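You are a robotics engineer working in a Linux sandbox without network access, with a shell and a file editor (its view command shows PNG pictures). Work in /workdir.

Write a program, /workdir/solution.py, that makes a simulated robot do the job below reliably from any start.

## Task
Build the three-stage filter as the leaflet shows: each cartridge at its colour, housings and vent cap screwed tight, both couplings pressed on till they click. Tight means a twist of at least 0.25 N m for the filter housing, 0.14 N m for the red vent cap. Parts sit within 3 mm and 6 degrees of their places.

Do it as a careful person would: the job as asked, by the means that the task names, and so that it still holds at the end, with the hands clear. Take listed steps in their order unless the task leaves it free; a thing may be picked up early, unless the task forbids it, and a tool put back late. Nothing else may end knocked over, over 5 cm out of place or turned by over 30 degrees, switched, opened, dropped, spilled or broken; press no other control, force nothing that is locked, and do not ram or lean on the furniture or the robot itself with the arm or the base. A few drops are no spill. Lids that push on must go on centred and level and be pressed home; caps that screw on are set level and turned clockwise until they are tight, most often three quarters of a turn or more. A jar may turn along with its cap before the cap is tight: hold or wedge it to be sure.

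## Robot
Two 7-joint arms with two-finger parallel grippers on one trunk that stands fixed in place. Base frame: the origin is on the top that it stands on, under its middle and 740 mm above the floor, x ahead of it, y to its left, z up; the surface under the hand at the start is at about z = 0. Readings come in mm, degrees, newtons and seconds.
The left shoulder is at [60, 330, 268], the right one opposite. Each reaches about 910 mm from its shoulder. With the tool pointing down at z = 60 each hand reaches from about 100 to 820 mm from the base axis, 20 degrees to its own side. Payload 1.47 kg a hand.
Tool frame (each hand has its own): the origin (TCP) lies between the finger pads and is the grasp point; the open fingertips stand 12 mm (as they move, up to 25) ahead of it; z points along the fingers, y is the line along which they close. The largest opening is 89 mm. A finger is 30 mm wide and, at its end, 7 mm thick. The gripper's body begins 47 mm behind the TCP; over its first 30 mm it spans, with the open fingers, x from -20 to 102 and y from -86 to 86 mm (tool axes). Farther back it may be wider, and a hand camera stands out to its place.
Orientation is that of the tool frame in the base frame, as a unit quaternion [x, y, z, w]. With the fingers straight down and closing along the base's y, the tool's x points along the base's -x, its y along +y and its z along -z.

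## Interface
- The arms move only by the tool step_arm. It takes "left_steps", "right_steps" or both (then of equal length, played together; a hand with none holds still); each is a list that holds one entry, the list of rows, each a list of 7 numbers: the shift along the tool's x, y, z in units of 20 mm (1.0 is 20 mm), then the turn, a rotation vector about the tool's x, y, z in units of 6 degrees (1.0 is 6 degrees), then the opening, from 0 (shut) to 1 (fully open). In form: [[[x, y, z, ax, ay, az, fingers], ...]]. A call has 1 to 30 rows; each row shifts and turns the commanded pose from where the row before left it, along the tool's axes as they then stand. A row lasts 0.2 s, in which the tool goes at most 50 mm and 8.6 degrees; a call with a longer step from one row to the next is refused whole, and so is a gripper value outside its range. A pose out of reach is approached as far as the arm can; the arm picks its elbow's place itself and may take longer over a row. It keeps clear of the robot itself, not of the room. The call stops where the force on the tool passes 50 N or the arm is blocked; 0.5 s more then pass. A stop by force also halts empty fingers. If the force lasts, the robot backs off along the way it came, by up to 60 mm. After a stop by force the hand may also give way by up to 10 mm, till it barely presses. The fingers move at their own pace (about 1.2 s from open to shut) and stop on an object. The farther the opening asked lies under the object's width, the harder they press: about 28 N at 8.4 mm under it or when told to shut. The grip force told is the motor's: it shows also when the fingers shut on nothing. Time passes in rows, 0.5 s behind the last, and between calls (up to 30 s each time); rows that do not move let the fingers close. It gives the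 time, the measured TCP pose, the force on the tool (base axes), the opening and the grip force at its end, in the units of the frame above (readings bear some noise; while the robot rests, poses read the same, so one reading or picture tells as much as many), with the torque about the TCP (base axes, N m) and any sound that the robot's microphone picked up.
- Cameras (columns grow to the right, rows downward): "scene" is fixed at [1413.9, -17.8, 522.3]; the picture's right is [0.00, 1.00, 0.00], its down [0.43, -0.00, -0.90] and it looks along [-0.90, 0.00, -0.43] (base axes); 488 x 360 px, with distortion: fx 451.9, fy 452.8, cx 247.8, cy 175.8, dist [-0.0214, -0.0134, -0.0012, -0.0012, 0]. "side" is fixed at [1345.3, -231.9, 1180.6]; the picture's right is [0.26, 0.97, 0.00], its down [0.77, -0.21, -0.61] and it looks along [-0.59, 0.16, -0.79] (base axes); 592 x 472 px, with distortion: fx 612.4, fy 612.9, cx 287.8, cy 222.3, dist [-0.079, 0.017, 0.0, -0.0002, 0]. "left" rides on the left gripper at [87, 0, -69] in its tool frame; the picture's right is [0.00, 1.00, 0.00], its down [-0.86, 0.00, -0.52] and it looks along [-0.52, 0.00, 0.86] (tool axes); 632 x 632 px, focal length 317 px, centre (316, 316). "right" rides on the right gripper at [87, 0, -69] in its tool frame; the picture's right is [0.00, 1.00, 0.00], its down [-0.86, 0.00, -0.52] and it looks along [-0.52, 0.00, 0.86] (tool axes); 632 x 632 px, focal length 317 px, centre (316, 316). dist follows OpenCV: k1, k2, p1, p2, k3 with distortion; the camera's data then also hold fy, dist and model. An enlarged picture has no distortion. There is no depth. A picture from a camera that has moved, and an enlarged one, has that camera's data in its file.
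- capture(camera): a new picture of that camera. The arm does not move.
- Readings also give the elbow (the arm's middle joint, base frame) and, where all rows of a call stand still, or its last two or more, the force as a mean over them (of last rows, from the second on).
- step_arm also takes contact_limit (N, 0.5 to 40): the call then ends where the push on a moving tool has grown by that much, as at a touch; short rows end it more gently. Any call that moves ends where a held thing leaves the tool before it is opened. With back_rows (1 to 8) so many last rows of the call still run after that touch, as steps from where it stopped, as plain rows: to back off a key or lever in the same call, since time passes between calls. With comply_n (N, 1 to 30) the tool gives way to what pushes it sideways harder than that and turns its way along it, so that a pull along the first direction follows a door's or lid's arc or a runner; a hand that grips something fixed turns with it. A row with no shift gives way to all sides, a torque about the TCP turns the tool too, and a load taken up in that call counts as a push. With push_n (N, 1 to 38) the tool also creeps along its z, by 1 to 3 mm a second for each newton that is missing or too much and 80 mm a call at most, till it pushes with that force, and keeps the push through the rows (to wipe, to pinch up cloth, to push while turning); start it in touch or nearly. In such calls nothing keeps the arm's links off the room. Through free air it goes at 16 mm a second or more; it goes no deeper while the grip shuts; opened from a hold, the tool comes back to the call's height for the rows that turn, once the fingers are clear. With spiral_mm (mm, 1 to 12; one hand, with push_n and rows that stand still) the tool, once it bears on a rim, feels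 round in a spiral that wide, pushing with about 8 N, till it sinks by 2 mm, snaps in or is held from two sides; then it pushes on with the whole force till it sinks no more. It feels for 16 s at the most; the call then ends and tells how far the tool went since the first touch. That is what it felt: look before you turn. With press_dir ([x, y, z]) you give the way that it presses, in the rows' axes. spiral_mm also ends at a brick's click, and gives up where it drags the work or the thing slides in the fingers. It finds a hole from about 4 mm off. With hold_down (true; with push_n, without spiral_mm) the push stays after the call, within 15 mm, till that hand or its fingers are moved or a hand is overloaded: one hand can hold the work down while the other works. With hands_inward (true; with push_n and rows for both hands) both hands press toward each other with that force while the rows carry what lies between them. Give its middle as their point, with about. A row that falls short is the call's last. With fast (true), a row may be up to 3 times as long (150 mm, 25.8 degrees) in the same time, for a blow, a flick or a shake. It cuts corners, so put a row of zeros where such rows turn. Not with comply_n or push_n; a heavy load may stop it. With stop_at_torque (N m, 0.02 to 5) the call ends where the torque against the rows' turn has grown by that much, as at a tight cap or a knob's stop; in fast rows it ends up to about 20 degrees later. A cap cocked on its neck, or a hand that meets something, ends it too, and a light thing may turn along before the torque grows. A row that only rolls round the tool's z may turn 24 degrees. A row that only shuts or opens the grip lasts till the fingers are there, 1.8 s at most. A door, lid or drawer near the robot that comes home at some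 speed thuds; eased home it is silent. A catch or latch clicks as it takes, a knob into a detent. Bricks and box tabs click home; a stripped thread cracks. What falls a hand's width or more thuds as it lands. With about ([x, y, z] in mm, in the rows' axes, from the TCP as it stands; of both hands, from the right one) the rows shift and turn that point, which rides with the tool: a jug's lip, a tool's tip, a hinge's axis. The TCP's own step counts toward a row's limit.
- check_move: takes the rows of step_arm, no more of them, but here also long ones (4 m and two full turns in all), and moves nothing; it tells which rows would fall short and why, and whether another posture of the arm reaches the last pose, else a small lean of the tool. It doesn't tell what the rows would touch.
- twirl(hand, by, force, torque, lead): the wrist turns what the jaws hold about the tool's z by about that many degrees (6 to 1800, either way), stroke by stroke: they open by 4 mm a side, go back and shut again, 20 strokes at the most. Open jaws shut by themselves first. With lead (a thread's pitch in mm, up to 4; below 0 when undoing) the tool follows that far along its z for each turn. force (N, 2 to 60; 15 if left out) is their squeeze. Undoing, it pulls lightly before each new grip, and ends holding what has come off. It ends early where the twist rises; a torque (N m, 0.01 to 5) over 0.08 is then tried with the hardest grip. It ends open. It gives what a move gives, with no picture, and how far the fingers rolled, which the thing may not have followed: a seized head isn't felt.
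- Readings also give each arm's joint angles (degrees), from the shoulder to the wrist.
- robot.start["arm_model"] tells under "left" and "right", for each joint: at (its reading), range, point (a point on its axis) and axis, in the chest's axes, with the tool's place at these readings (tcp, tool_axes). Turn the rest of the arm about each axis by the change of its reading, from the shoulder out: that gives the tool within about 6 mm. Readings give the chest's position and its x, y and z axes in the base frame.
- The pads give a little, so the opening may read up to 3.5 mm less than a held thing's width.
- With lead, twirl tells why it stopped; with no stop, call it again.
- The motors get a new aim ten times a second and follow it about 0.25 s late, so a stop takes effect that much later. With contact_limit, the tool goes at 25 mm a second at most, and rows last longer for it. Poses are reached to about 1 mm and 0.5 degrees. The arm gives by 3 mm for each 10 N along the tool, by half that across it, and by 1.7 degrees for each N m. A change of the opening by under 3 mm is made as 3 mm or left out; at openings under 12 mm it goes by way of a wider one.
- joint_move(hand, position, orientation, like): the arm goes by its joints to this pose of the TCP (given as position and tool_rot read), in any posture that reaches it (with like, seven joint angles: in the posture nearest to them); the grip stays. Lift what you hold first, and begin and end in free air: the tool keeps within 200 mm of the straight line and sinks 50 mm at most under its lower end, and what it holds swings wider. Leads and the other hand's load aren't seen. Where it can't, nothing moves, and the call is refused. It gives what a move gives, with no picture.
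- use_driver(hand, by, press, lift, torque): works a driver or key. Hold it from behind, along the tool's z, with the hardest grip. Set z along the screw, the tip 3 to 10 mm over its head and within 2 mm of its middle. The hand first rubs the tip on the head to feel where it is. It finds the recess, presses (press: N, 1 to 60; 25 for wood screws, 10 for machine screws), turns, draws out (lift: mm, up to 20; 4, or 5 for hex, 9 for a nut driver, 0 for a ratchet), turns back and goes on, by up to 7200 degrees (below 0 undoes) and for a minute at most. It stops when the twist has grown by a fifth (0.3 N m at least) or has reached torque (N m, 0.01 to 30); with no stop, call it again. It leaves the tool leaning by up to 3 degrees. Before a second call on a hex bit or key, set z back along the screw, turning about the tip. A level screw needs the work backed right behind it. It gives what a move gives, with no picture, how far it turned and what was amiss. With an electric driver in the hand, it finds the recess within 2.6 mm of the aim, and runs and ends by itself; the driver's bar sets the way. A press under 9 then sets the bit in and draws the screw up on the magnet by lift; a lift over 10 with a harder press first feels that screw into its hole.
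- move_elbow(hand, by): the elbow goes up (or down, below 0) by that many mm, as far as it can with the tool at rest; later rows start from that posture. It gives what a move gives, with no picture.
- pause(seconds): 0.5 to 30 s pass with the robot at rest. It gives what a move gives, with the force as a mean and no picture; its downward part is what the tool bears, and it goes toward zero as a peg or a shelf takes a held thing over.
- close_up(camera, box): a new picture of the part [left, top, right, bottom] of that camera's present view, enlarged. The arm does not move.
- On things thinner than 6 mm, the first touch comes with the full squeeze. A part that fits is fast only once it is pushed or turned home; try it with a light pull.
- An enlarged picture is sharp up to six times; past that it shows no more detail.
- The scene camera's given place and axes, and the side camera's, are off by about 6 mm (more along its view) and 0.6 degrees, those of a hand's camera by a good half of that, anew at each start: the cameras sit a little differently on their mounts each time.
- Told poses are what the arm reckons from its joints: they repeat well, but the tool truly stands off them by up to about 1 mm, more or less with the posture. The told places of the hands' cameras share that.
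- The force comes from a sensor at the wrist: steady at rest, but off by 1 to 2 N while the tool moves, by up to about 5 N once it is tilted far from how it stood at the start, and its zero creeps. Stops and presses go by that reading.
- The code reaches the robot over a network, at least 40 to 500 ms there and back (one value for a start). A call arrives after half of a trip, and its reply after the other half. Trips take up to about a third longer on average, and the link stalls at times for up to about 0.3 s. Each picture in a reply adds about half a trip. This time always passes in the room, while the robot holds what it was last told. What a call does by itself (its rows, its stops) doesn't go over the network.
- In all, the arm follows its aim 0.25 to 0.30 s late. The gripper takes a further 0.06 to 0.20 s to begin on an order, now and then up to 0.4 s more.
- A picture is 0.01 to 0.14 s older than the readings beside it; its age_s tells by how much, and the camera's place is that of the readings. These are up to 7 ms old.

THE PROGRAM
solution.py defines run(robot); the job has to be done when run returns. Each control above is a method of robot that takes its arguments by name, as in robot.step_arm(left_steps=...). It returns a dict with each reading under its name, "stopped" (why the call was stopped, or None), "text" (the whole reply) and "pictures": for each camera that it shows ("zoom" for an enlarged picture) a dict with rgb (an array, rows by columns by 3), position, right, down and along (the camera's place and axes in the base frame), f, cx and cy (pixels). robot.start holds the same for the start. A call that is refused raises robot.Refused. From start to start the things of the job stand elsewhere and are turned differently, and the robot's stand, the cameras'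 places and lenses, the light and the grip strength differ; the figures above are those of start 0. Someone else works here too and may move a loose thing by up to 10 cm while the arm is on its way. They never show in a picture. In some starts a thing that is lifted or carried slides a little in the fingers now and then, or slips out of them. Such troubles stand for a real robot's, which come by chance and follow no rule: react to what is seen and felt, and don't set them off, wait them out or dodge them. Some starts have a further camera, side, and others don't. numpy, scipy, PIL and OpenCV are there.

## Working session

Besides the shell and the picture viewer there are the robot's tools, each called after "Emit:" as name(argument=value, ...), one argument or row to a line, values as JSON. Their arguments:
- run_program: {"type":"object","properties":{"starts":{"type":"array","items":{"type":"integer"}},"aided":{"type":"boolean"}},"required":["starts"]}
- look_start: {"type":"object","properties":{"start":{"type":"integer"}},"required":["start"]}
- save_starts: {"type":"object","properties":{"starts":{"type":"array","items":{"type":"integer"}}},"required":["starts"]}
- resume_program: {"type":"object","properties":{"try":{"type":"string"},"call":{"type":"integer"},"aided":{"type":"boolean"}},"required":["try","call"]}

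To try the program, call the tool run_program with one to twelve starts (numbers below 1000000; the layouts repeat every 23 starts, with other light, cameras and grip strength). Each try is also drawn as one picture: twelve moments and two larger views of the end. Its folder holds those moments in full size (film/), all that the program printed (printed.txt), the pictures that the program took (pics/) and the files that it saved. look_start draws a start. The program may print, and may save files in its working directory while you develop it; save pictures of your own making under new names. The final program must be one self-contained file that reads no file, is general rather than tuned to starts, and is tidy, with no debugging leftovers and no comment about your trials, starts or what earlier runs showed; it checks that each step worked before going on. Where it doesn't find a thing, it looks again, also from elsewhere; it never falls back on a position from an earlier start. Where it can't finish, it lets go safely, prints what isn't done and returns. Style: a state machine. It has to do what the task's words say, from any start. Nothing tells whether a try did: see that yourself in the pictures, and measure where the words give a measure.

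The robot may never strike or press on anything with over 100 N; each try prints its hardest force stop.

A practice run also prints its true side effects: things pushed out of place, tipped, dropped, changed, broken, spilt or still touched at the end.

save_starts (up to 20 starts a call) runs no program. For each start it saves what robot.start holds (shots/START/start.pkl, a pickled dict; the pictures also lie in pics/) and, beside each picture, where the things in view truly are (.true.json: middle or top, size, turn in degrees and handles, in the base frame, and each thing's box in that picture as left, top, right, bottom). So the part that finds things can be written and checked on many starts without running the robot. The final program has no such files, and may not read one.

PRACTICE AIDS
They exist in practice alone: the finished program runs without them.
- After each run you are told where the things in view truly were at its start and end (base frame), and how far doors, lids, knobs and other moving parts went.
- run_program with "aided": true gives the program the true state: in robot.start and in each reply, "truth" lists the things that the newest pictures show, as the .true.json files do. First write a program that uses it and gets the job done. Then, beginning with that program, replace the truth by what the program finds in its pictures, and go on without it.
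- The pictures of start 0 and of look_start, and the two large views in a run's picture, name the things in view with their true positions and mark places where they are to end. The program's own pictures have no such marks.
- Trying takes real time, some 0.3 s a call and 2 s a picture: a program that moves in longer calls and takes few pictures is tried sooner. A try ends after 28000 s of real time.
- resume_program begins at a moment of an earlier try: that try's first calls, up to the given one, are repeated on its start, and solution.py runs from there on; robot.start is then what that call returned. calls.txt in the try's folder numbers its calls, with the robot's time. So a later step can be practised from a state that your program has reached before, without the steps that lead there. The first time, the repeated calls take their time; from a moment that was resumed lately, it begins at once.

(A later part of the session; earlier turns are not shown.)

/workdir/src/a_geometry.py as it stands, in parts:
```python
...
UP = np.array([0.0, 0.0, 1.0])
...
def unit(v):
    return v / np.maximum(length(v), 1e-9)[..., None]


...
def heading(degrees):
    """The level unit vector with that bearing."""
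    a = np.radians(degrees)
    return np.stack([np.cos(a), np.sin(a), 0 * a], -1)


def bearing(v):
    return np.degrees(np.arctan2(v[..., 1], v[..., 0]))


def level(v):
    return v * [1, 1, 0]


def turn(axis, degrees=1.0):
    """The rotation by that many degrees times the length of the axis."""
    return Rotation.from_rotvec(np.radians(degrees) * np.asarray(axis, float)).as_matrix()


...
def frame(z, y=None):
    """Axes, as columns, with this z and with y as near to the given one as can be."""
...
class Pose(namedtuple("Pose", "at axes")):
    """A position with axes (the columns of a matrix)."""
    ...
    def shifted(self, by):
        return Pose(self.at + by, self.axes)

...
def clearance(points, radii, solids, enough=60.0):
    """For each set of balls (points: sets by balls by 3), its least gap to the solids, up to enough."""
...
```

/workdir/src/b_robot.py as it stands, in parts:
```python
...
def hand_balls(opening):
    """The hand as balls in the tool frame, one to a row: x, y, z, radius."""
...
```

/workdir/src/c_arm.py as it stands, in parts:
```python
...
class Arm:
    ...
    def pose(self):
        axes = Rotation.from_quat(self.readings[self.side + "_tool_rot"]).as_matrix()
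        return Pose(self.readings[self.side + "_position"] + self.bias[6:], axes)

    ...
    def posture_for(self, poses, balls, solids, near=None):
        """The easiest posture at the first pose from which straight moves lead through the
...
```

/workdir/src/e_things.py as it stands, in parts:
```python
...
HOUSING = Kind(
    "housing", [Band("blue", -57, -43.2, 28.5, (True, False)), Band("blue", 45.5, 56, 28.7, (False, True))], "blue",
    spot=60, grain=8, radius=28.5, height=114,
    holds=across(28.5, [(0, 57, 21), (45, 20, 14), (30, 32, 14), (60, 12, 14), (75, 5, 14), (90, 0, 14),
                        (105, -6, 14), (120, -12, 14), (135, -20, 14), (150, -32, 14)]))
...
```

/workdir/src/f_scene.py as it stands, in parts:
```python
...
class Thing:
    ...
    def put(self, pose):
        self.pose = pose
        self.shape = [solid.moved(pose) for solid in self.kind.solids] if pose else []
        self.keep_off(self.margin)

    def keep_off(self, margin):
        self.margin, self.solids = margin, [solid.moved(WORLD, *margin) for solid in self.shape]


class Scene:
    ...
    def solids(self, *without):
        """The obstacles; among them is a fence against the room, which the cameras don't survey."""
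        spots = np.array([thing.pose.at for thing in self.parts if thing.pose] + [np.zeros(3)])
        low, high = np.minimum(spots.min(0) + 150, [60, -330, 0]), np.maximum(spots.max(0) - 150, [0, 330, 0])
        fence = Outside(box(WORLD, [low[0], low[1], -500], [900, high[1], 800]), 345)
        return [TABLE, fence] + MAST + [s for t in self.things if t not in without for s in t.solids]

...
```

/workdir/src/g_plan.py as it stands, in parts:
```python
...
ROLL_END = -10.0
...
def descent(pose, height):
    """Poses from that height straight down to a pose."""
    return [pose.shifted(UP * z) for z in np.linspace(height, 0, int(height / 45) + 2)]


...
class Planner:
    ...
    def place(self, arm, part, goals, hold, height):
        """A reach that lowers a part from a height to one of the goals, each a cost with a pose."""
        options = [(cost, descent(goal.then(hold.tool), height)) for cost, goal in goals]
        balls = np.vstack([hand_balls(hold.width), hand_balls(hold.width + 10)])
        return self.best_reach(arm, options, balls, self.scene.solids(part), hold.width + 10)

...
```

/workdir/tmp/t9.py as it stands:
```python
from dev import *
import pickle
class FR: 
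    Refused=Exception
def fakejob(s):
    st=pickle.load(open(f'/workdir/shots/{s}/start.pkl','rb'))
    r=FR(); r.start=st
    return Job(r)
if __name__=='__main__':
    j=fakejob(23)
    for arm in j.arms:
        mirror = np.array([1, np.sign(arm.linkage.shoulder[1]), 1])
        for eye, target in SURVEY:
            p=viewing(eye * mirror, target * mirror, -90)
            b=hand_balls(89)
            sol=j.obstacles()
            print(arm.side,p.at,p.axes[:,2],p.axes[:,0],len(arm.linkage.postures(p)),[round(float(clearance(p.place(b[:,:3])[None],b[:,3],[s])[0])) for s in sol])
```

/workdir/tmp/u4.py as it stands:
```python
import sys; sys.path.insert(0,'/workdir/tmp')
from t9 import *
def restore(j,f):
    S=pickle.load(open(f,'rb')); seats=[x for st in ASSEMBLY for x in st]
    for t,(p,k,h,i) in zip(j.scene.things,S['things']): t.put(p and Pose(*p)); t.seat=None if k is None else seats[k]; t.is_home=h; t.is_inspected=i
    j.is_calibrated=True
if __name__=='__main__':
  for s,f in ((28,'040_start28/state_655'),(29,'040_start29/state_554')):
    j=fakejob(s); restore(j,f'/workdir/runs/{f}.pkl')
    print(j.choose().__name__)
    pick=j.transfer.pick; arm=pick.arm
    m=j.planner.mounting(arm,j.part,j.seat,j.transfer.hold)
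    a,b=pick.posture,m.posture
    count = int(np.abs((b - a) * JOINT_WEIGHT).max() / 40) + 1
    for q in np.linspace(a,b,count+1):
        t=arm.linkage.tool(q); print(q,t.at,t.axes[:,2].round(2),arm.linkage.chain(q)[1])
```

```bash
cd /workdir; cat src/c_arm.py; cat src/b_robot.py
```

```text
# ---------------------------------------------------------------- moving an arm

class Arm:
    """One arm with its hand: readings, straight moves and paths round obstacles."""

    def __init__(self, robot, side, readings):
        self.robot, self.side, self.readings = robot, side, readings
        self.linkage, self.bias = Linkage(side), np.zeros(len(LIKELY_BIAS))
        self.aim, self.asked, self.trail = self.pose, FULL_OPENING, [self.joints]
        self.load, self.has_clicked, self.refused = np.zeros((0, 4)), False, []
        self.random = np.random.default_rng(0)
        first = View(readings["pictures"][side], self.bias, [])
        self.lens, self.focal, self.picture_size = self.pose.inverse().then(first.told), first.focal, first.size

    @property
    def pose(self):
        axes = Rotation.from_quat(self.readings[self.side + "_tool_rot"]).as_matrix()
        return Pose(self.readings[self.side + "_position"] + self.bias[6:], axes)

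    @property
    def joints(self):
        return np.array(self.readings[self.side + "_joint angles"])

    @property
    def opening(self):
        return self.readings[self.side + "_opening"]

    @property
    def is_empty(self):
        return self.opening < 3

    @property
    def force(self):
        return np.array(self.readings[self.side + "_contact_force"])

    def call(self, control, **arguments):
        try:
            reply = getattr(self.robot, control)(**arguments)
        except self.robot.Refused as refusal:
            raise Refusal(f"{control} was refused: {refusal}")
        self.readings.update(reply)
        self.has_clicked |= "heard: snap" in reply["text"]
        if len(self.load) and self.is_empty:
            raise Setback(f"what the {self.side} hand held has slipped out")
        return reply

    def play(self, rows, **options):
        """Plays rows; returns why they were stopped, or None."""
        for first in range(0, len(rows), 30):
            part = [[float(v) for v in row] + [self.asked / FULL_OPENING] for row in rows[first:first + 30]]
            reply = self.call("step_arm", **{self.side + "_steps": [part]}, **options)
            if reply["stopped"] or "out of reach" in reply["text"]:
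                self.aim = self.pose
                return reply["stopped"] or "out of reach"
        return None

    def glide(self, goal, pace=20.0, slides=3, **options):
        """Goes straight to a pose, pace mm to a row; returns why it was stopped, or None."""
        start, rows = self.aim, []
        shift, swing = goal.at - start.at, turn_vector(start.axes.T @ goal.axes)
        count = int(max(length(shift) / pace, length(swing) / min(pace, 7.0))) + 1
        for i in range(1, count + 1):
            # Rows count to two decimals; each makes up for the rounding of the one before.
            step = self.aim.inverse().then(start.toward(goal, i / count))
            rows.append(np.round(np.r_[step.at / 20, turn_vector(step.axes) / 6], 2))
            self.aim = self.aim.then(Pose(20 * rows[-1][:3], turn(rows[-1][3:], 6)))
        stopped = self.play(rows, **options)
        if slides and self.was_mere_slide(stopped):
            return self.glide(goal, pace, slides - 1, **options)
        if stopped and "lies on the row's line" in stopped and length(shift) > 0.5:
            self.aim = start.toward(goal, (self.pose.at - start.at) @ shift / (shift @ shift))
        return stopped

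    def try_out(self, poses):
        """Asks the robot whether it would go straight through the poses."""
        steps = [a.inverse().then(b) for a, b in zip([self.aim] + poses, poses)]
        rows = [[*map(float, step.at / 20), *map(float, turn_vector(step.axes) / 6), self.asked / FULL_OPENING]
                for step in steps]
        short = self.call("check_move", **{self.side + "_steps": [rows]}).get(self.side + " hand would fall short")
        if short:
            raise Refusal(f"the {self.side} hand would fall short: {short}")

    def was_mere_slide(self, stopped):
        """Whether a move was stopped for a lost load that is still between the fingers."""
        if "left the tool" not in (stopped or ""):
            return False
        self.call("pause", seconds=1.0)
        return not self.is_empty

    def go(self, goal, pace=20.0, **options):
        stopped = self.glide(goal, pace, **options)
        if stopped:
            raise Setback(f"the {self.side} hand was stopped: {stopped}")

    def settle(self, goal, pace=10.0, **options):
        """Goes to a pose close by, making up for it if the arm is off by more than it scatters."""
        self.go(goal, pace, **options)
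        miss = self.pose.at - goal.at
        if length(miss) > 0.9:
            self.aim = goal.shifted(0.8 * miss)
            self.go(goal)

    def rise(self, height, pace=12.0):
        """Goes up by a height, or as far as the arm reaches."""
        stopped = self.glide(self.aim.shifted(UP * height), pace)
        if stopped and stopped != "out of reach":
            raise Setback(f"the {self.side} hand was stopped: {stopped}")

    def feel_in(self, force):
        """Presses what the hand holds down while feeling round for its seat."""
        self.play([np.zeros(6)] * 2, push_n=force, spiral_mm=6, press_dir=(-UP @ self.aim.axes).tolist())
        self.aim = self.pose

    def press(self, force, zero):
        """Pushes down, giving way sideways, until there is a click or that force. Returns the way made."""
        top = self.pose.at[2]
        for _ in range(45):
            load = self.force - zero
            if self.has_clicked or load[2] > force or top - self.pose.at[2] > 14:
                break
            if self.glide(self.aim.shifted(np.clip(0.2 * level(load), -0.8, 0.8) - 1.5 * UP)):
                break
        return top - self.pose.at[2]

    def ease_off(self, zero):
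        """Gives way until the hand bears on nothing, so that it can open without a jerk."""
        for _ in range(12):
            load = self.force - zero
            if max(load[2], length(level(load))) < 2.5:
                break
            self.go(self.aim.shifted(np.clip(0.2 * level(load), -2, 2) + np.clip(0.35 * load[2], 0, 6) * UP))

    def look(self, target=None, span=None):
        """A view from the hand's camera: all of it, or enlarged to a span round a target."""
        self.call("pause", seconds=0.5)
        if target is None:
            picture = self.call("capture", camera=self.side)["pictures"][self.side]
        else:
            local = self.pose.then(self.lens).local(target)
            half = np.clip(self.focal * span / 2 / max(local[2], 1), 55, self.picture_size.min() / 2)
            middle = self.picture_size / 2 + self.focal * local[:2] / max(local[2], 1)
            middle = np.clip(middle, half, self.picture_size - half)
            part = [int(v) for v in (*(middle - half), *(middle + half))]
            picture = self.call("close_up", camera=self.side, box=part)["pictures"]["zoom"]
        return View(picture, self.bias, hand_solids(self.pose, self.opening) + MAST + PEDESTALS)

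    def jaws(self, opening):
        self.asked = float(np.clip(opening, 0, FULL_OPENING))
        self.play([np.zeros(6)])

    def swing(self, joints, splits=3):
        """Goes by the joints to a posture close by; in two halves if the whole is refused."""
        goal = self.linkage.tool(joints)
        order = dict(hand=self.side, position=goal.at.tolist(), like=joints.tolist(),
                     orientation=Rotation.from_matrix(goal.axes).as_quat().tolist())
        try:
            stopped = self.call("joint_move", **order)["stopped"]
        except Refusal:
            if not splits:
                if self.glide(goal.shifted(self.bias[6:]), contact_limit=8):
                    raise
                return
            for half in ((self.joints + joints) / 2, joints):
                self.swing(half, splits - 1)
            return
        if self.was_mere_slide(stopped):
            stopped = self.call("joint_move", **order)["stopped"]
        self.aim = self.pose if stopped else goal.shifted(self.bias[6:])
        if stopped:
            raise Setback(f"the {self.side} arm was stopped: {stopped}")

    def link_gaps(self, joints, balls, solids):
        """For each posture, the least gap from the links to the solids and to the hand's balls."""
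        links, radii = self.linkage.link_balls(joints)
        tool = self.linkage.tool(joints)
        upper_arm = (links[:, :7] - tool.at[:, None]) @ tool.axes
        own = length(balls[:, None, :3] - upper_arm[:, None]) - balls[:, 3, None] - radii[:7]
        tall = [solid for solid in solids if solid.top > (links[..., 2] - radii).min() - ROOM]
        return np.min([own.min((1, 2)), clearance(links, radii, tall, ROOM),
                       clearance(links, radii + 10, MAST, ROOM),
                       clearance(links[:, 8:], radii[8:], PEDESTALS, ROOM)], 0)

    def gaps(self, joints, balls, solids):
        """For each posture, the least gap that the arm and the hand's balls leave."""
        tool = self.linkage.tool(joints)
        points = tool.at[:, None] + balls[:, :3] @ np.swapaxes(tool.axes, 1, 2)
        hand_gaps = clearance(points, balls[:, 3], solids + PEDESTAL_ZONES, ROOM)
        return np.minimum(hand_gaps, self.link_gaps(joints, balls, solids))

    def travel(self, goal, *groups):
        """Goes by the joints to a posture, on a path that keeps away from groups of solids.
        Near its ends it may come as close to a group as that end is."""
        balls = np.vstack([hand_balls(self.opening), self.load])
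        ends = np.array([self.joints, goal])
        end_gaps = [self.gaps(ends, balls, solids) for solids in groups]

        def is_free(a, b):
            way = np.linspace(a, b, int(length((b - a) * JOINT_WEIGHT) / 2) + 2)
            from_ends = length((way[:, None] - ends) * JOINT_WEIGHT)
            needs = [np.minimum((gaps - 2 + 0.3 * from_ends).min(1), margin) for gaps in end_gaps]
            return all((self.gaps(way[i::4], balls, solids) > needed[i::4]).all()
                       for i in range(min(4, len(way))) for solids, needed in zip(groups, needs))

        # The arm keeps closer to short strides, so they may pass closer.
        for margin, stride in ((TRAVEL_GAP, 40), (TRAVEL_GAP / 2, 15)):
            path = self.find_path(ends[0], goal, is_free)
            if path:
                break
        else:
            raise Refusal(f"the {self.side} arm finds no free path")
        self.trail = [ends[0]]
        for a, b in zip(path, path[1:]):
            count = int(np.abs((b - a) * JOINT_WEIGHT).max() / stride) + 1
            for joints in np.linspace(a, b, count + 1)[1:]:
                self.swing(joints)
                self.trail.append(joints)

    def find_path(self, start, goal, is_free):
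        """Grows paths from both ends through random postures, some near the way it came, until two of them meet."""
        if is_free(start, goal):
            return [start, goal]
        trees, found = ([[start]], [[goal]]), []
        for attempt in range(600):
            if found and attempt > 60 or len(found) > 4:
                break
            ours, theirs = trees[attempt % 2], trees[1 - attempt % 2]
            spot, scatter = start + (goal - start) * self.random.random(), 4 + attempt / 8
            if attempt > 60 and attempt % 3 == 0:
                spot, scatter = self.random.choice(self.trail), 8
            raised = self.linkage.tool(spot).shifted(UP * self.random.uniform(0, 250))
            spot = self.linkage.follow(spot, raised)[0] + self.random.normal(0, scatter, 7)
            spot = np.clip(spot, JOINT_LOW + 3, JOINT_HIGH - 3)
            branch = min(ours, key=lambda path: length((path[-1] - spot) * JOINT_WEIGHT))
            steps = (branch[-1] + part * (spot - branch[-1]) for part in (1, 0.4, 0.15))
            spot = next((step for step in steps if is_free(branch[-1], step)), None)
            if spot is None:
                continue
            ours.append(branch + [spot])
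            for other in (theirs[0], min(theirs, key=lambda path: length((path[-1] - spot) * JOINT_WEIGHT))):
                if is_free(spot, other[-1]):
                    path = ours[-1] + other[::-1]
                    found.append(path[::-1] if attempt % 2 else path)
                    break
        path = min(found, key=lambda path: length(np.diff(path, axis=0) * JOINT_WEIGHT).sum(), default=[])
        for i in range(len(path) - 2, 0, -1):
            if is_free(path[i - 1], path[i + 1]):
                del path[i]
        return path

    def posture_for(self, poses, balls, solids, near=None):
        """The easiest posture at the first pose from which straight moves lead through the
        others, with its cost; None if there is none."""
        if any(length(poses[0].at - pose.at) < 20 and length(turn_vector(pose.axes.T @ poses[0].axes)) < 12
               for pose in self.refused):
            return None
        starts = self.linkage.postures(poses[0])
        hands = np.array([pose.place(balls[:, :3]) for pose in poses])
        if not len(starts) or clearance(hands, balls[:, 3], solids + PEDESTAL_ZONES, ROOM).min() < LEAST_GAP:
            return None
        cost = self.linkage.strain(starts)
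        if near is not None:
            cost = cost + length((starts - near) * JOINT_WEIGHT) / 150
        order = np.argsort(cost)
        order = np.r_[order[:24:4], order[24::12]][:20]
        starts, cost = starts[order], cost[order]
        joints = starts
        for pose in poses:
            joints, good = self.linkage.follow(joints, pose)
            good &= self.link_gaps(joints, balls, solids) > LEAST_GAP
            if not good.any():
                return None
            starts, cost, joints = starts[good], cost[good], joints[good]
        return starts[0], cost[0]


# ---------------------------------------------------------------- the robot's build

UPPER_ARM = np.array([52.5, 0.0, 293.0])
FOREARM = np.array([-77.5, 0.0, 342.5])
WRIST_TO_TCP = np.array([-76.0, 0.0, 246.8])
TOOL_FLIP = np.diag([-1.0, -1.0, 1.0])
JOINT_LOW = np.array([-172, -113, -172, 3, -172, -85, -172.0])
JOINT_HIGH = np.array([172, 115, 172, 176, 172, 150, 172.0])
JOINT_WEIGHT = np.array([1.0, 1.0, 0.8, 0.8, 0.6, 0.6, 0.4])
FULL_OPENING = 89.0
LEAST_GAP, TRAVEL_GAP, ROOM = 1.5, 25.0, 30.0

WORLD = Pose(np.zeros(3), np.eye(3))
TABLE = box(WORLD, [-3000, -3000, -500], [3000, 3000, 0])
MAST = [
    cylinder([0, 0, 0], [0, 0, 45], 47),
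    cylinder([0, 0, 45], [0, 0, 100], 40),
    box(WORLD, [-80, -27, 85], [75, 27, 107]),
    cylinder([-77, 0, 85], [-77, 0, 124], 33),
    capsule([-3, 0, 100], [-186, 0, 800], 20),
    capsule([-170, 0, 850], [-170, 0, 1100], 100),
]
PEDESTALS = [
    solid
    for y in (-330, 330)
    for solid in (cylinder([60, y, 0], [60, y, 14], 66), cylinder([60, y, 0], [60, y, 200], 50),
                  capsule([60, y, 220], [60, y, 275], 57), box(WORLD, [-55, y - 35, 0], [60, y + 35, 90]))
]
PEDESTAL_ZONES = [solid.moved(WORLD, 11.0) for solid in PEDESTALS]


def about_z(a):
    c, s, o = np.cos(a), np.sin(a), np.zeros_like(a)
    return np.stack([c, -s, o, s, c, o, o, o, o + 1], -1).reshape(a.shape + (3, 3))


def about_y(a):
    c, s, o = np.cos(a), np.sin(a), np.zeros_like(a)
    return np.stack([c, o, s, o, o + 1, o, -s, o, c], -1).reshape(a.shape + (3, 3))


def fingertip(opening):
    """How far the fingertips stand ahead of the TCP."""
    return np.sqrt(55.0**2 - (opening / 2 - 8.9) ** 2) - 30.0


def hand_balls(opening):
    """The hand as balls in the tool frame, one to a row: x, y, z, radius."""
    y, tip = opening / 2, fingertip(opening)
    across = np.linspace(-15.5, 15.5, 5)
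    pivot = np.array([0, y + 11, tip - 45, 9])
    corner = np.array([0, np.interp(opening, [0, 25, 57, 89], [47, 57, 70, 80]),
                       np.interp(opening, [0, 25, 57, 89], [-46, -49, -57, -71]), 10])
    side = np.vstack([
        grid(across, [y, y + 7], tip - np.array([0, 7, 15, 26, 38]), [0]),
        grid([-7.8, 0, 7.8], [y + 16], tip - np.array([7, 14, 23, 33]), [0]),
        np.linspace(pivot, corner, 5),
        np.linspace(corner, [0, 50, -85, 12], 4)[1:],
        np.linspace([0, y + 3, tip - 50, 14], [0, 22, -70, 15], 3),
        grid([-12, 12], [13, 38], [-62], [15]),
        grid([0], [22], [-85, -108, -130], [35]),
    ])
    middle = np.array([
        [92, 0, -83, 22], [70, 0, -95, 14], [50, 0, -108, 16], [-42, 0, -100, 25],
        [0, 0, -165, 45], [0, 0, -205, 45], [0, 0, -250, 48],
    ])
    return np.vstack([side, side * [1, -1, 1, 1], middle])


class Linkage:
    """Kinematics of one arm. Joint angles come in rows, so that many are handled at once."""

    def __init__(self, side):
        flip = -1 if side == "left" else 1
        self.shoulder = np.array([60.0, -330.0 * flip, 268.0])
        self.sign = np.array([flip, 1, flip, 1, flip, 1, flip])

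    def chain(self, joints):
        """The axes after each joint, and the places of elbow, wrist and TCP."""
        angles = np.radians(joints * self.sign)
        axes = [about_z(angles[..., 0])]
        for i in range(1, 7):
            axes.append(axes[-1] @ (about_y if i % 2 else about_z)(angles[..., i]))
        elbow = self.shoulder + axes[2] @ UPPER_ARM
        wrist = elbow + axes[3] @ FOREARM
        return axes, elbow, wrist, wrist + axes[5] @ WRIST_TO_TCP

    def tool(self, joints):
        axes, _, _, tcp = self.chain(joints)
        return Pose(tcp, axes[6] @ TOOL_FLIP)

    def jacobian(self, joints):
        """The TCP's speed (in units of 300 mm) and turn rate for each joint's rate."""
        axes, elbow, wrist, tcp = self.chain(joints)
        pivots = [self.shoulder] * 3 + [elbow, wrist, wrist, tcp]
        columns = []
        for i, pivot in enumerate(pivots):
            axis = axes[i][..., 1 if i % 2 else 2] * self.sign[i]
            columns.append(np.concatenate([np.cross(axis, tcp - pivot) / 300, axis], -1))
        return np.stack(columns, -1)

    def follow(self, joints, goal):
        """The postures that a short straight move leads to, and which of them arrive."""
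        for _ in range(6):
            now = self.tool(joints)
            swing = np.radians(turn_vector(goal.axes @ np.swapaxes(now.axes, -1, -2)))
            error = np.concatenate([(goal.at - now.at) / 300, swing], -1)
            if length(error).max() < 0.001:
                break
            jacobian = self.jacobian(joints)
            back = np.swapaxes(jacobian, -1, -2)
            step = back @ np.linalg.solve(jacobian @ back + 1e-4 * np.eye(6), error[..., None])
            joints = joints + np.clip(np.degrees(step[..., 0]), -20, 20)
        return joints, (length(error) < 0.001) & self.allowed(joints)

    @staticmethod
    def allowed(joints):
        return ((joints > JOINT_LOW) & (joints < JOINT_HIGH)).all(-1)

    def postures(self, goal):
        """Postures that reach a pose: those for each whole degree of the last joint."""
        a7 = np.radians(np.arange(JOINT_LOW[6], JOINT_HIGH[6]))
        hand = goal.axes @ TOOL_FLIP @ about_z(-a7)
        reach = np.einsum("nji,nj->ni", hand, goal.at - hand @ WRIST_TO_TCP - self.shoulder)
        upper, fore = length(UPPER_ARM), length(FOREARM)
        bend = (length(reach) ** 2 - upper**2 - fore**2) / (2 * upper * fore)
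        a4 = (np.arccos(np.clip(bend, -1, 1)) + np.arctan2(UPPER_ARM[0], UPPER_ARM[2])
              - np.arctan2(FOREARM[0], FOREARM[2]))
        arm = about_y(-a4) @ UPPER_ARM + FOREARM
        sine = -reach[:, 1] / arm[:, 0]
        good = (np.abs(bend) < 0.998) & (np.abs(sine) < 1)
        a7, hand, reach, a4, arm, sine = (v[good] for v in (a7, hand, reach, a4, arm, sine))
        found = []
        for a5 in (np.arcsin(sine), np.pi - np.arcsin(sine)):
            a6 = np.arctan2(arm[:, 0] * np.cos(a5), arm[:, 2]) - np.arctan2(reach[:, 0], reach[:, 2])
            m = hand @ about_y(-a6) @ about_z(-a5) @ about_y(-a4)
            for k in (1, -1):
                found.append(np.stack([
                    np.arctan2(k * m[:, 1, 2], k * m[:, 0, 2]), k * np.arccos(np.clip(m[:, 2, 2], -1, 1)),
                    np.arctan2(k * m[:, 2, 1], -k * m[:, 2, 0]), a4, a5, a6, a7], 1))
        middle = (JOINT_LOW + JOINT_HIGH) / 2
        joints = (np.degrees(np.vstack(found)) * self.sign - middle + 180) % 360 - 180 + middle
        return joints[self.allowed(joints)]

    def strain(self, joints):
        """How awkward postures are: elbow low, arm twisted, joints near their ends."""
        elbow = self.chain(joints)[1]
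        room = np.minimum(joints - JOINT_LOW, JOINT_HIGH - joints)
        twist = np.abs(joints[..., 2]) + np.abs(joints[..., 4]) + np.maximum(np.abs(joints[..., 0]) - 90, 0)
        return (570 - elbow[..., 2]) / 200 + twist / 120 + (np.maximum(22 - room, 0) ** 2).sum(-1) / 300

    def link_balls(self, joints):
        """Upper arm, forearm and wrist as balls: their middles for each posture, and their radii."""
        axes, elbow, wrist, _ = self.chain(joints)
        side = 72.0 * self.sign[0]
        middles = [self.shoulder + axes[1] @ spot
                   for spot in ([0, side, 0], [0, side, 55], [0, side, 105], [0, 0, 135], [0, 0, 200])]
        middles.append(elbow)
        middles += [wrist - axes[3] @ [0, 0, back] for back in (300.0, 240.0, 180.0, 120.0, 60.0, 0.0)]
        middles.append(wrist + axes[5] @ [-40.0, 0, 0])
        return np.stack(middles, -2), np.array([58, 58, 58, 64, 70, 95, 70, 55, 52, 58, 70, 70, 55.0])

    def solids(self, joints):
        """The arm as an obstacle for the other one."""
        tool = self.tool(joints)
        links = [Solid(Pose(middle, np.eye(3)), np.zeros(3), skin=radius + 4)
                 for middle, radius in zip(*self.link_balls(joints))]
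        return links + [capsule(tool.place([0, 0, -60]), tool.place([0, 0, -200]), 115)]
```

```bash
cd /workdir/tmp; nproc; cat > x9.py <<'EOF'
from u4 import *
import time
from multiprocessing import Pool
def job(a):
    d,m,opening,past=a
    j=fakejob(26); restore(j,'/workdir/runs/079_start164/state_573.pkl')
    S=j.scene; P=j.planner; part=[p for p in S.parts if p.kind is HOUSING and not p.seat][0]
    axis, radius = part.pose.axes[:, 2], part.kind.radius
    arm=j.arms[0]
    home = unit(level(arm.linkage.shoulder - part.pose.at)); back = unit(home - axis * (home @ axis))
    part.put(part.pose.shifted(d*back)); S.leaflet.keep_off(m)
    balls=hand_balls(opening); tips = balls[balls[:, 2] > 0, :3]; solids=S.solids(part); over=np.cross(back,UP)
    good=[]
    for along,tilt,yaw,roll in itertools.product((0.2,0.4,0.47),(50,60,70,78),(45,60,75,90,105,120,135),range(0,360,30)):
        normal, side = turn(over, past) @ UP, heading(bearing(home) + yaw)
        axes = frame(turn(side, tilt) @ -UP, side) @ turn(UP, roll)
        touch = part.pose.place([0, 0, along * part.kind.height]) + radius * normal
        tool = Pose(touch - axes @ tips[(tips @ axes.T @ normal).argmin()], axes)
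        stroke = turn(over, (past + ROLL_END) / 4) @ back * 2 * radius * np.radians(past - ROLL_END)
        if (tool.place(balls[:,:3])[:,2]-balls[:,3]).min()<3: continue
        if clearance(tool.place(balls[:,:3])[None],balls[:,3],part.shape)[0]<-1: continue
        if arm.posture_for(descent(tool,50)+[tool.shifted(stroke)],balls,solids): good.append((along,tilt,yaw,roll))
    return a,good
A=[(d,m,o,p) for d in (0,-18) for m in ((0,.87),(0,.82)) for o in (5,45,85) for p in (15,25,40)]
with Pool(4) as p:
    for a,g in p.imap(job,A): print(a,len(g),g[:14],flush=True)
EOF
time python3 x9.py
```

```text
2
(0, (0, 0.87), 5, 15) 0 []
(0, (0, 0.87), 5, 25) 0 []
(0, (0, 0.87), 5, 40) 0 []
(0, (0, 0.87), 45, 15) 8 [(0.4, 70, 45, 150), (0.4, 70, 45, 330), (0.4, 78, 45, 150), (0.4, 78, 45, 330), (0.47, 70, 45, 150), (0.47, 70, 45, 330), (0.47, 78, 45, 150), (0.47, 78, 45, 330)]
(0, (0, 0.87), 45, 25) 0 []
(0, (0, 0.87), 45, 40) 0 []
(0, (0, 0.87), 85, 15) 4 [(0.47, 70, 45, 150), (0.47, 70, 45, 330), (0.47, 78, 45, 150), (0.47, 78, 45, 330)]
(0, (0, 0.87), 85, 25) 0 []
(0, (0, 0.87), 85, 40) 0 []
(0, (0, 0.82), 5, 15) 0 []
(0, (0, 0.82), 5, 25) 0 []
(0, (0, 0.82), 5, 40) 0 []
(0, (0, 0.82), 45, 15) 9 [(0.4, 70, 45, 150), (0.4, 70, 45, 330), (0.4, 70, 60, 0), (0.4, 78, 45, 150), (0.4, 78, 45, 330), (0.47, 70, 45, 150), (0.47, 70, 45, 330), (0.47, 78, 45, 150), (0.47, 78, 45, 330)]
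(0, (0, 0.82), 45, 25) 0 []
(0, (0, 0.82), 45, 40) 0 []
(0, (0, 0.82), 85, 15) 5 [(0.4, 78, 45, 300), (0.47, 70, 45, 150), (0.47, 70, 45, 330), (0.47, 78, 45, 150), (0.47, 78, 45, 330)]
(0, (0, 0.82), 85, 25) 6 [(0.4, 70, 45, 150), (0.4, 70, 45, 330), (0.47, 70, 45, 150), (0.47, 70, 45, 330), (0.47, 78, 45, 150), (0.47, 78, 45, 330)]
(0, (0, 0.82), 85, 40) 0 []
(-18, (0, 0.87), 5, 15) 0 []
(-18, (0, 0.87), 5, 25) 0 []
(-18, (0, 0.87), 5, 40) 0 []
(-18, (0, 0.87), 45, 15) 0 []
(-18, (0, 0.87), 45, 25) 0 []
(-18, (0, 0.87), 45, 40) 0 []
(-18, (0, 0.87), 85, 15) 0 []
(-18, (0, 0.87), 85, 25) 0 []
(-18, (0, 0.87), 85, 40) 0 []
(-18, (0, 0.82), 5, 15) 0 []
(-18, (0, 0.82), 5, 25) 0 []
(-18, (0, 0.82), 5, 40) 0 []
(-18, (0, 0.82), 45, 15) 0 []
(-18, (0, 0.82), 45, 25) 0 []
(-18, (0, 0.82), 45, 40) 0 []
(-18, (0, 0.82), 85, 15) 0 []
(-18, (0, 0.82), 85, 25) 0 []
(-18, (0, 0.82), 85, 40) 0 []
real	0m23.237s
user	0m45.007s
sys	0m0.488s
```

```bash
cd /workdir/tmp; sed -e 's/itertools.product((0.2,0.4,0.47),(50,60,70,78),(45,60,75,90,105,120,135),range(0,360,30))/itertools.product((0.4,0.46),(60,68,76),(20,30,40,50,60),(-60,-50,-40,-30,-20,-10,0))/' -e 's/^A=.*/A=[(d,m,o,p) for d in (0,-10,20,40) for m in ((0,.92),(0,.87),(0,.82)) for o in (60,88) for p in (15,25,40)]/' -e 's/Pool(4)/Pool(2)/' x9.py > x9b.py; time python3 x9b.py | cut -c1-330
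```

```text
(0, (0, 0.92), 60, 15) 1 [(0.46, 68, 50, -50)]
(0, (0, 0.92), 60, 25) 0 []
(0, (0, 0.92), 60, 40) 0 []
(0, (0, 0.92), 88, 15) 1 [(0.4, 76, 40, -30)]
(0, (0, 0.92), 88, 25) 0 []
(0, (0, 0.92), 88, 40) 0 []
(0, (0, 0.87), 60, 15) 1 [(0.46, 68, 50, -50)]
(0, (0, 0.87), 60, 25) 1 [(0.46, 68, 50, -50)]
(0, (0, 0.87), 60, 40) 0 []
(0, (0, 0.87), 88, 15) 1 [(0.4, 76, 40, -30)]
(0, (0, 0.87), 88, 25) 0 []
(0, (0, 0.87), 88, 40) 0 []
(0, (0, 0.82), 60, 15) 6 [(0.4, 68, 50, -50), (0.4, 76, 60, 0), (0.46, 68, 50, -50), (0.46, 68, 50, -40), (0.46, 76, 50, -50), (0.46, 76, 50, -40)]
(0, (0, 0.82), 60, 25) 1 [(0.46, 68, 50, -50)]
(0, (0, 0.82), 60, 40) 0 []
(0, (0, 0.82), 88, 15) 1 [(0.4, 76, 40, -30)]
(0, (0, 0.82), 88, 25) 0 []
(0, (0, 0.82), 88, 40) 0 []
(-10, (0, 0.92), 60, 15) 1 [(0.46, 76, 50, -50)]
(-10, (0, 0.92), 60, 25) 0 []
(-10, (0, 0.92), 60, 40) 0 []
(-10, (0, 0.92), 88, 15) 0 []
(-10, (0, 0.92), 88, 25) 0 []
(-10, (0, 0.92), 88, 40) 0 []
(-10, (0, 0.87), 60, 15) 1 [(0.46, 76, 50, -50)]
(-10, (0, 0.87), 60, 25) 0 []
(-10, (0, 0.87), 60, 40) 0 []
(-10, (0, 0.87), 88, 15) 0 []
(-10, (0, 0.87), 88, 25) 0 []
(-10, (0, 0.87), 88, 40) 0 []
(-10, (0, 0.82), 60, 15) 3 [(0.46, 68, 50, -40), (0.46, 76, 50, -50), (0.46, 76, 50, -40)]
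(-10, (0, 0.82), 60, 25) 0 []
(-10, (0, 0.82), 60, 40) 0 []
(-10, (0, 0.82), 88, 15) 0 []
(-10, (0, 0.82), 88, 25) 0 []
(-10, (0, 0.82), 88, 40) 0 []
(20, (0, 0.92), 60, 15) 21 [(0.4, 60, 40, -40), (0.4, 60, 40, -30), (0.4, 60, 60, 0), (0.4, 68, 40, -50), (0.4, 68, 40, -40), (0.4, 68, 40, -30), (0.4, 76, 40, -60), (0.4, 76, 40, -50), (0.4, 76, 40, -40), (0.46, 60, 40, -30), (0.46, 60, 50, -60), (0.46, 60, 60, 0), (0.46, 68, 40, -40), (0.46, 68, 40, -30)]
(20, (0, 0.92), 60, 25) 11 [(0.4, 60, 40, -30), (0.4, 60, 60, -10), (0.4, 60, 60, 0), (0.4, 68, 40, -40), (0.4, 68, 60, -10), (0.46, 60, 40, -30), (0.46, 60, 50, -60), (0.46, 60, 60, -10), (0.46, 60, 60, 0), (0.46, 68, 60, -10), (0.46, 68, 60, 0)]
(20, (0, 0.92), 60, 40) 0 []
(20, (0, 0.92), 88, 15) 14 [(0.4, 60, 40, -40), (0.4, 60, 40, -30), (0.4, 68, 40, -50), (0.4, 68, 40, -40), (0.4, 68, 60, 0), (0.4, 76, 40, -60), (0.4, 76, 40, -50), (0.46, 60, 40, -40), (0.46, 68, 40, -50), (0.46, 68, 40, -40), (0.46, 68, 60, 0), (0.46, 76, 40, -60), (0.46, 76, 40, -50), (0.46, 76, 60, 0)]
(20, (0, 0.92), 88, 25) 2 [(0.4, 68, 40, -40), (0.46, 68, 40, -40)]
(20, (0, 0.92), 88, 40) 0 []
(20, (0, 0.87), 60, 15) 23 [(0.4, 60, 40, -40), (0.4, 60, 40, -30), (0.4, 60, 60, 0), (0.4, 68, 40, -50), (0.4, 68, 40, -40), (0.4, 68, 40, -30), (0.4, 76, 40, -60), (0.4, 76, 40, -50), (0.4, 76, 40, -40), (0.46, 60, 40, -30), (0.46, 60, 50, -60), (0.46, 60, 60, 0), (0.46, 68, 40, -40), (0.46, 68, 40, -30)]
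(20, (0, 0.87), 60, 25) 12 [(0.4, 60, 40, -30), (0.4, 60, 60, -10), (0.4, 60, 60, 0), (0.4, 68, 40, -40), (0.4, 68, 60, -10), (0.46, 60, 40, -30), (0.46, 60, 50, -60), (0.46, 60, 60, -10), (0.46, 60, 60, 0), (0.46, 68, 50, -50), (0.46, 68, 60, -10), (0.46, 68, 60, 0)]
(20, (0, 0.87), 60, 40) 0 []
(20, (0, 0.87), 88, 15) 16 [(0.4, 60, 40, -40), (0.4, 60, 40, -30), (0.4, 68, 40, -50), (0.4, 68, 40, -40), (0.4, 68, 60, 0), (0.4, 76, 40, -60), (0.4, 76, 40, -50), (0.4, 76, 60, 0), (0.46, 60, 40, -40), (0.46, 60, 40, -30), (0.46, 68, 40, -50), (0.46, 68, 40, -40), (0.46, 68, 60, 0), (0.46, 76, 40, -60)]
(20, (0, 0.87), 88, 25) 2 [(0.4, 68, 40, -40), (0.46, 68, 40, -40)]
(20, (0, 0.87), 88, 40) 0 []
(20, (0, 0.82), 60, 15) 29 [(0.4, 60, 40, -40), (0.4, 60, 40, -30), (0.4, 60, 60, 0), (0.4, 68, 40, -50), (0.4, 68, 40, -40), (0.4, 68, 40, -30), (0.4, 68, 60, 0), (0.4, 76, 40, -60), (0.4, 76, 40, -50), (0.4, 76, 40, -40), (0.4, 76, 40, -20), (0.4, 76, 60, 0), (0.46, 60, 40, -30), (0.46, 60, 50, -60)]
(20, (0, 0.82), 60, 25) 15 [(0.4, 60, 40, -30), (0.4, 60, 50, -50), (0.4, 60, 60, -10), (0.4, 60, 60, 0), (0.4, 68, 40, -40), (0.4, 68, 60, -10), (0.4, 68, 60, 0), (0.46, 60, 40, -30), (0.46, 60, 50, -60), (0.46, 60, 60, -10), (0.46, 60, 60, 0), (0.46, 68, 50, -50), (0.46, 68, 60, -10), (0.46, 68, 60, 0)]
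(20, (0, 0.82), 60, 40) 1 [(0.46, 76, 50, -60)]
(20, (0, 0.82), 88, 15) 16 [(0.4, 60, 40, -40), (0.4, 60, 40, -30), (0.4, 68, 40, -50), (0.4, 68, 40, -40), (0.4, 68, 60, 0), (0.4, 76, 40, -60), (0.4, 76, 40, -50), (0.4, 76, 60, 0), (0.46, 60, 40, -40), (0.46, 60, 40, -30), (0.46, 68, 40, -50), (0.46, 68, 40, -40), (0.46, 68, 60, 0), (0.46, 76, 40, -60)]
(20, (0, 0.82), 88, 25) 5 [(0.4, 60, 40, -40), (0.4, 60, 40, -30), (0.4, 68, 40, -40), (0.46, 60, 40, -30), (0.46, 68, 40, -40)]
(20, (0, 0.82), 88, 40) 0 []
(40, (0, 0.92), 60, 15) 34 [(0.4, 60, 40, -60), (0.4, 60, 40, -50), (0.4, 60, 40, -40), (0.4, 60, 50, -10), (0.4, 60, 50, 0), (0.4, 68, 40, -60), (0.4, 68, 40, -50), (0.4, 68, 50, -10), (0.4, 68, 50, 0), (0.4, 68, 60, 0), (0.4, 76, 40, -60), (0.4, 76, 40, -50), (0.4, 76, 50, -10), (0.4, 76, 50, 0)]
(40, (0, 0.92), 60, 25) 24 [(0.4, 60, 40, -60), (0.4, 60, 40, -50), (0.4, 60, 60, -10), (0.4, 60, 60, 0), (0.4, 68, 40, -60), (0.4, 68, 40, -50), (0.4, 68, 50, -10), (0.4, 68, 50, 0), (0.4, 68, 60, -10), (0.4, 76, 40, -60), (0.4, 76, 40, -50), (0.46, 60, 40, -60), (0.46, 60, 40, -50), (0.46, 60, 40, -40)]
(40, (0, 0.92), 60, 40) 7 [(0.4, 60, 40, -50), (0.4, 68, 40, -50), (0.46, 60, 40, -50), (0.46, 60, 60, -20), (0.46, 60, 60, -10), (0.46, 60, 60, 0), (0.46, 76, 40, -50)]
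(40, (0, 0.92), 88, 15) 15 [(0.4, 60, 40, -60), (0.4, 60, 40, -50), (0.4, 60, 60, 0), (0.4, 68, 40, -60), (0.4, 68, 40, -50), (0.4, 68, 60, 0), (0.4, 76, 40, -60), (0.46, 60, 40, -60), (0.46, 60, 40, -50), (0.46, 60, 60, 0), (0.46, 68, 40, -60), (0.46, 68, 40, -50), (0.46, 68, 60, 0), (0.46, 76, 40, -60)]
(40, (0, 0.92), 88, 25) 19 [(0.4, 60, 40, -60), (0.4, 60, 60, -10), (0.4, 60, 60, 0), (0.4, 68, 40, -60), (0.4, 68, 40, -50), (0.4, 68, 60, -10), (0.4, 68, 60, 0), (0.4, 76, 40, -60), (0.46, 60, 40, -60), (0.46, 60, 40, -50), (0.46, 60, 60, -10), (0.46, 60, 60, 0), (0.46, 68, 40, -60), (0.46, 68, 40, -50)]
(40, (0, 0.92), 88, 40) 9 [(0.4, 60, 60, -20), (0.4, 68, 40, -60), (0.46, 68, 60, -20), (0.46, 68, 60, -10), (0.46, 68, 60, 0), (0.46, 76, 40, -60), (0.46, 76, 60, -20), (0.46, 76, 60, -10), (0.46, 76, 60, 0)]
(40, (0, 0.87), 60, 15) 40 [(0.4, 60, 40, -60), (0.4, 60, 40, -50), (0.4, 60, 40, -40), (0.4, 60, 50, -60), (0.4, 60, 50, -10), (0.4, 60, 50, 0), (0.4, 60, 60, 0), (0.4, 68, 40, -60), (0.4, 68, 40, -50), (0.4, 68, 50, -10), (0.4, 68, 50, 0), (0.4, 68, 60, 0), (0.4, 76, 40, -60), (0.4, 76, 40, -50)]
(40, (0, 0.87), 60, 25) 26 [(0.4, 60, 40, -60), (0.4, 60, 40, -50), (0.4, 60, 60, -10), (0.4, 60, 60, 0), (0.4, 68, 40, -60), (0.4, 68, 40, -50), (0.4, 68, 50, -10), (0.4, 68, 50, 0), (0.4, 68, 60, -10), (0.4, 68, 60, 0), (0.4, 76, 40, -60), (0.4, 76, 40, -50), (0.46, 60, 40, -60), (0.46, 60, 40, -50)]
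(40, (0, 0.87), 60, 40) 9 [(0.4, 60, 40, -50), (0.4, 60, 60, -20), (0.4, 68, 40, -50), (0.46, 60, 40, -50), (0.46, 60, 60, -20), (0.46, 60, 60, -10), (0.46, 60, 60, 0), (0.46, 68, 60, -20), (0.46, 76, 40, -50)]
(40, (0, 0.87), 88, 15) 17 [(0.4, 60, 40, -60), (0.4, 60, 40, -50), (0.4, 60, 60, 0), (0.4, 68, 40, -60), (0.4, 68, 40, -50), (0.4, 68, 60, 0), (0.4, 76, 40, -60), (0.4, 76, 60, 0), (0.46, 60, 40, -60), (0.46, 60, 40, -50), (0.46, 60, 40, -40), (0.46, 60, 60, 0), (0.46, 68, 40, -60), (0.46, 68, 40, -50)]
(40, (0, 0.87), 88, 25) 22 [(0.4, 60, 40, -60), (0.4, 60, 40, -50), (0.4, 60, 60, -10), (0.4, 60, 60, 0), (0.4, 68, 40, -60), (0.4, 68, 40, -50), (0.4, 68, 60, -10), (0.4, 68, 60, 0), (0.4, 76, 40, -60), (0.4, 76, 60, -10), (0.4, 76, 60, 0), (0.46, 60, 40, -60), (0.46, 60, 40, -50), (0.46, 60, 60, -10)]
(40, (0, 0.87), 88, 40) 11 [(0.4, 60, 60, -20), (0.4, 68, 40, -60), (0.4, 68, 60, -10), (0.4, 68, 60, 0), (0.46, 68, 60, -20), (0.46, 68, 60, -10), (0.46, 68, 60, 0), (0.46, 76, 40, -60), (0.46, 76, 60, -20), (0.46, 76, 60, -10), (0.46, 76, 60, 0)]
(40, (0, 0.82), 60, 15) 45 [(0.4, 60, 40, -60), (0.4, 60, 40, -50), (0.4, 60, 40, -40), (0.4, 60, 50, -60), (0.4, 60, 50, -50), (0.4, 60, 50, -10), (0.4, 60, 50, 0), (0.4, 60, 60, 0), (0.4, 68, 30, -20), (0.4, 68, 40, -60), (0.4, 68, 40, -50), (0.4, 68, 50, -10), (0.4, 68, 50, 0), (0.4, 68, 60, 0)]
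(40, (0, 0.82), 60, 25) 29 [(0.4, 60, 40, -60), (0.4, 60, 40, -50), (0.4, 60, 50, -50), (0.4, 60, 60, -10), (0.4, 60, 60, 0), (0.4, 68, 40, -60), (0.4, 68, 40, -50), (0.4, 68, 50, -10), (0.4, 68, 50, 0), (0.4, 68, 60, -10), (0.4, 68, 60, 0), (0.4, 76, 40, -60), (0.4, 76, 40, -50), (0.46, 60, 40, -60)]
(40, (0, 0.82), 60, 40) 14 [(0.4, 60, 40, -50), (0.4, 60, 60, -20), (0.4, 60, 60, -10), (0.4, 68, 40, -50), (0.46, 60, 40, -50), (0.46, 60, 60, -20), (0.46, 60, 60, -10), (0.46, 60, 60, 0), (0.46, 68, 60, -20), (0.46, 68, 60, -10), (0.46, 68, 60, 0), (0.46, 76, 40, -50), (0.46, 76, 60, -20), (0.46, 76, 60, -10)]
(40, (0, 0.82), 88, 15) 17 [(0.4, 60, 40, -60), (0.4, 60, 40, -50), (0.4, 60, 60, 0), (0.4, 68, 40, -60), (0.4, 68, 40, -50), (0.4, 68, 60, 0), (0.4, 76, 40, -60), (0.4, 76, 60, 0), (0.46, 60, 40, -60), (0.46, 60, 40, -50), (0.46, 60, 40, -40), (0.46, 60, 60, 0), (0.46, 68, 40, -60), (0.46, 68, 40, -50)]
(40, (0, 0.82), 88, 25) 22 [(0.4, 60, 40, -60), (0.4, 60, 40, -50), (0.4, 60, 60, -10), (0.4, 60, 60, 0), (0.4, 68, 40, -60), (0.4, 68, 40, -50), (0.4, 68, 60, -10), (0.4, 68, 60, 0), (0.4, 76, 40, -60), (0.4, 76, 60, -10), (0.4, 76, 60, 0), (0.46, 60, 40, -60), (0.46, 60, 40, -50), (0.46, 60, 60, -10)]
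(40, (0, 0.82), 88, 40) 12 [(0.4, 60, 60, -20), (0.4, 68, 40, -60), (0.4, 68, 60, -10), (0.4, 68, 60, 0), (0.46, 60, 40, -50), (0.46, 68, 60, -20), (0.46, 68, 60, -10), (0.46, 68, 60, 0), (0.46, 76, 40, -60), (0.46, 76, 60, -20), (0.46, 76, 60, -10), (0.46, 76, 60, 0)]
real	0m15.794s
user	0m30.054s
sys	0m0.862s
```

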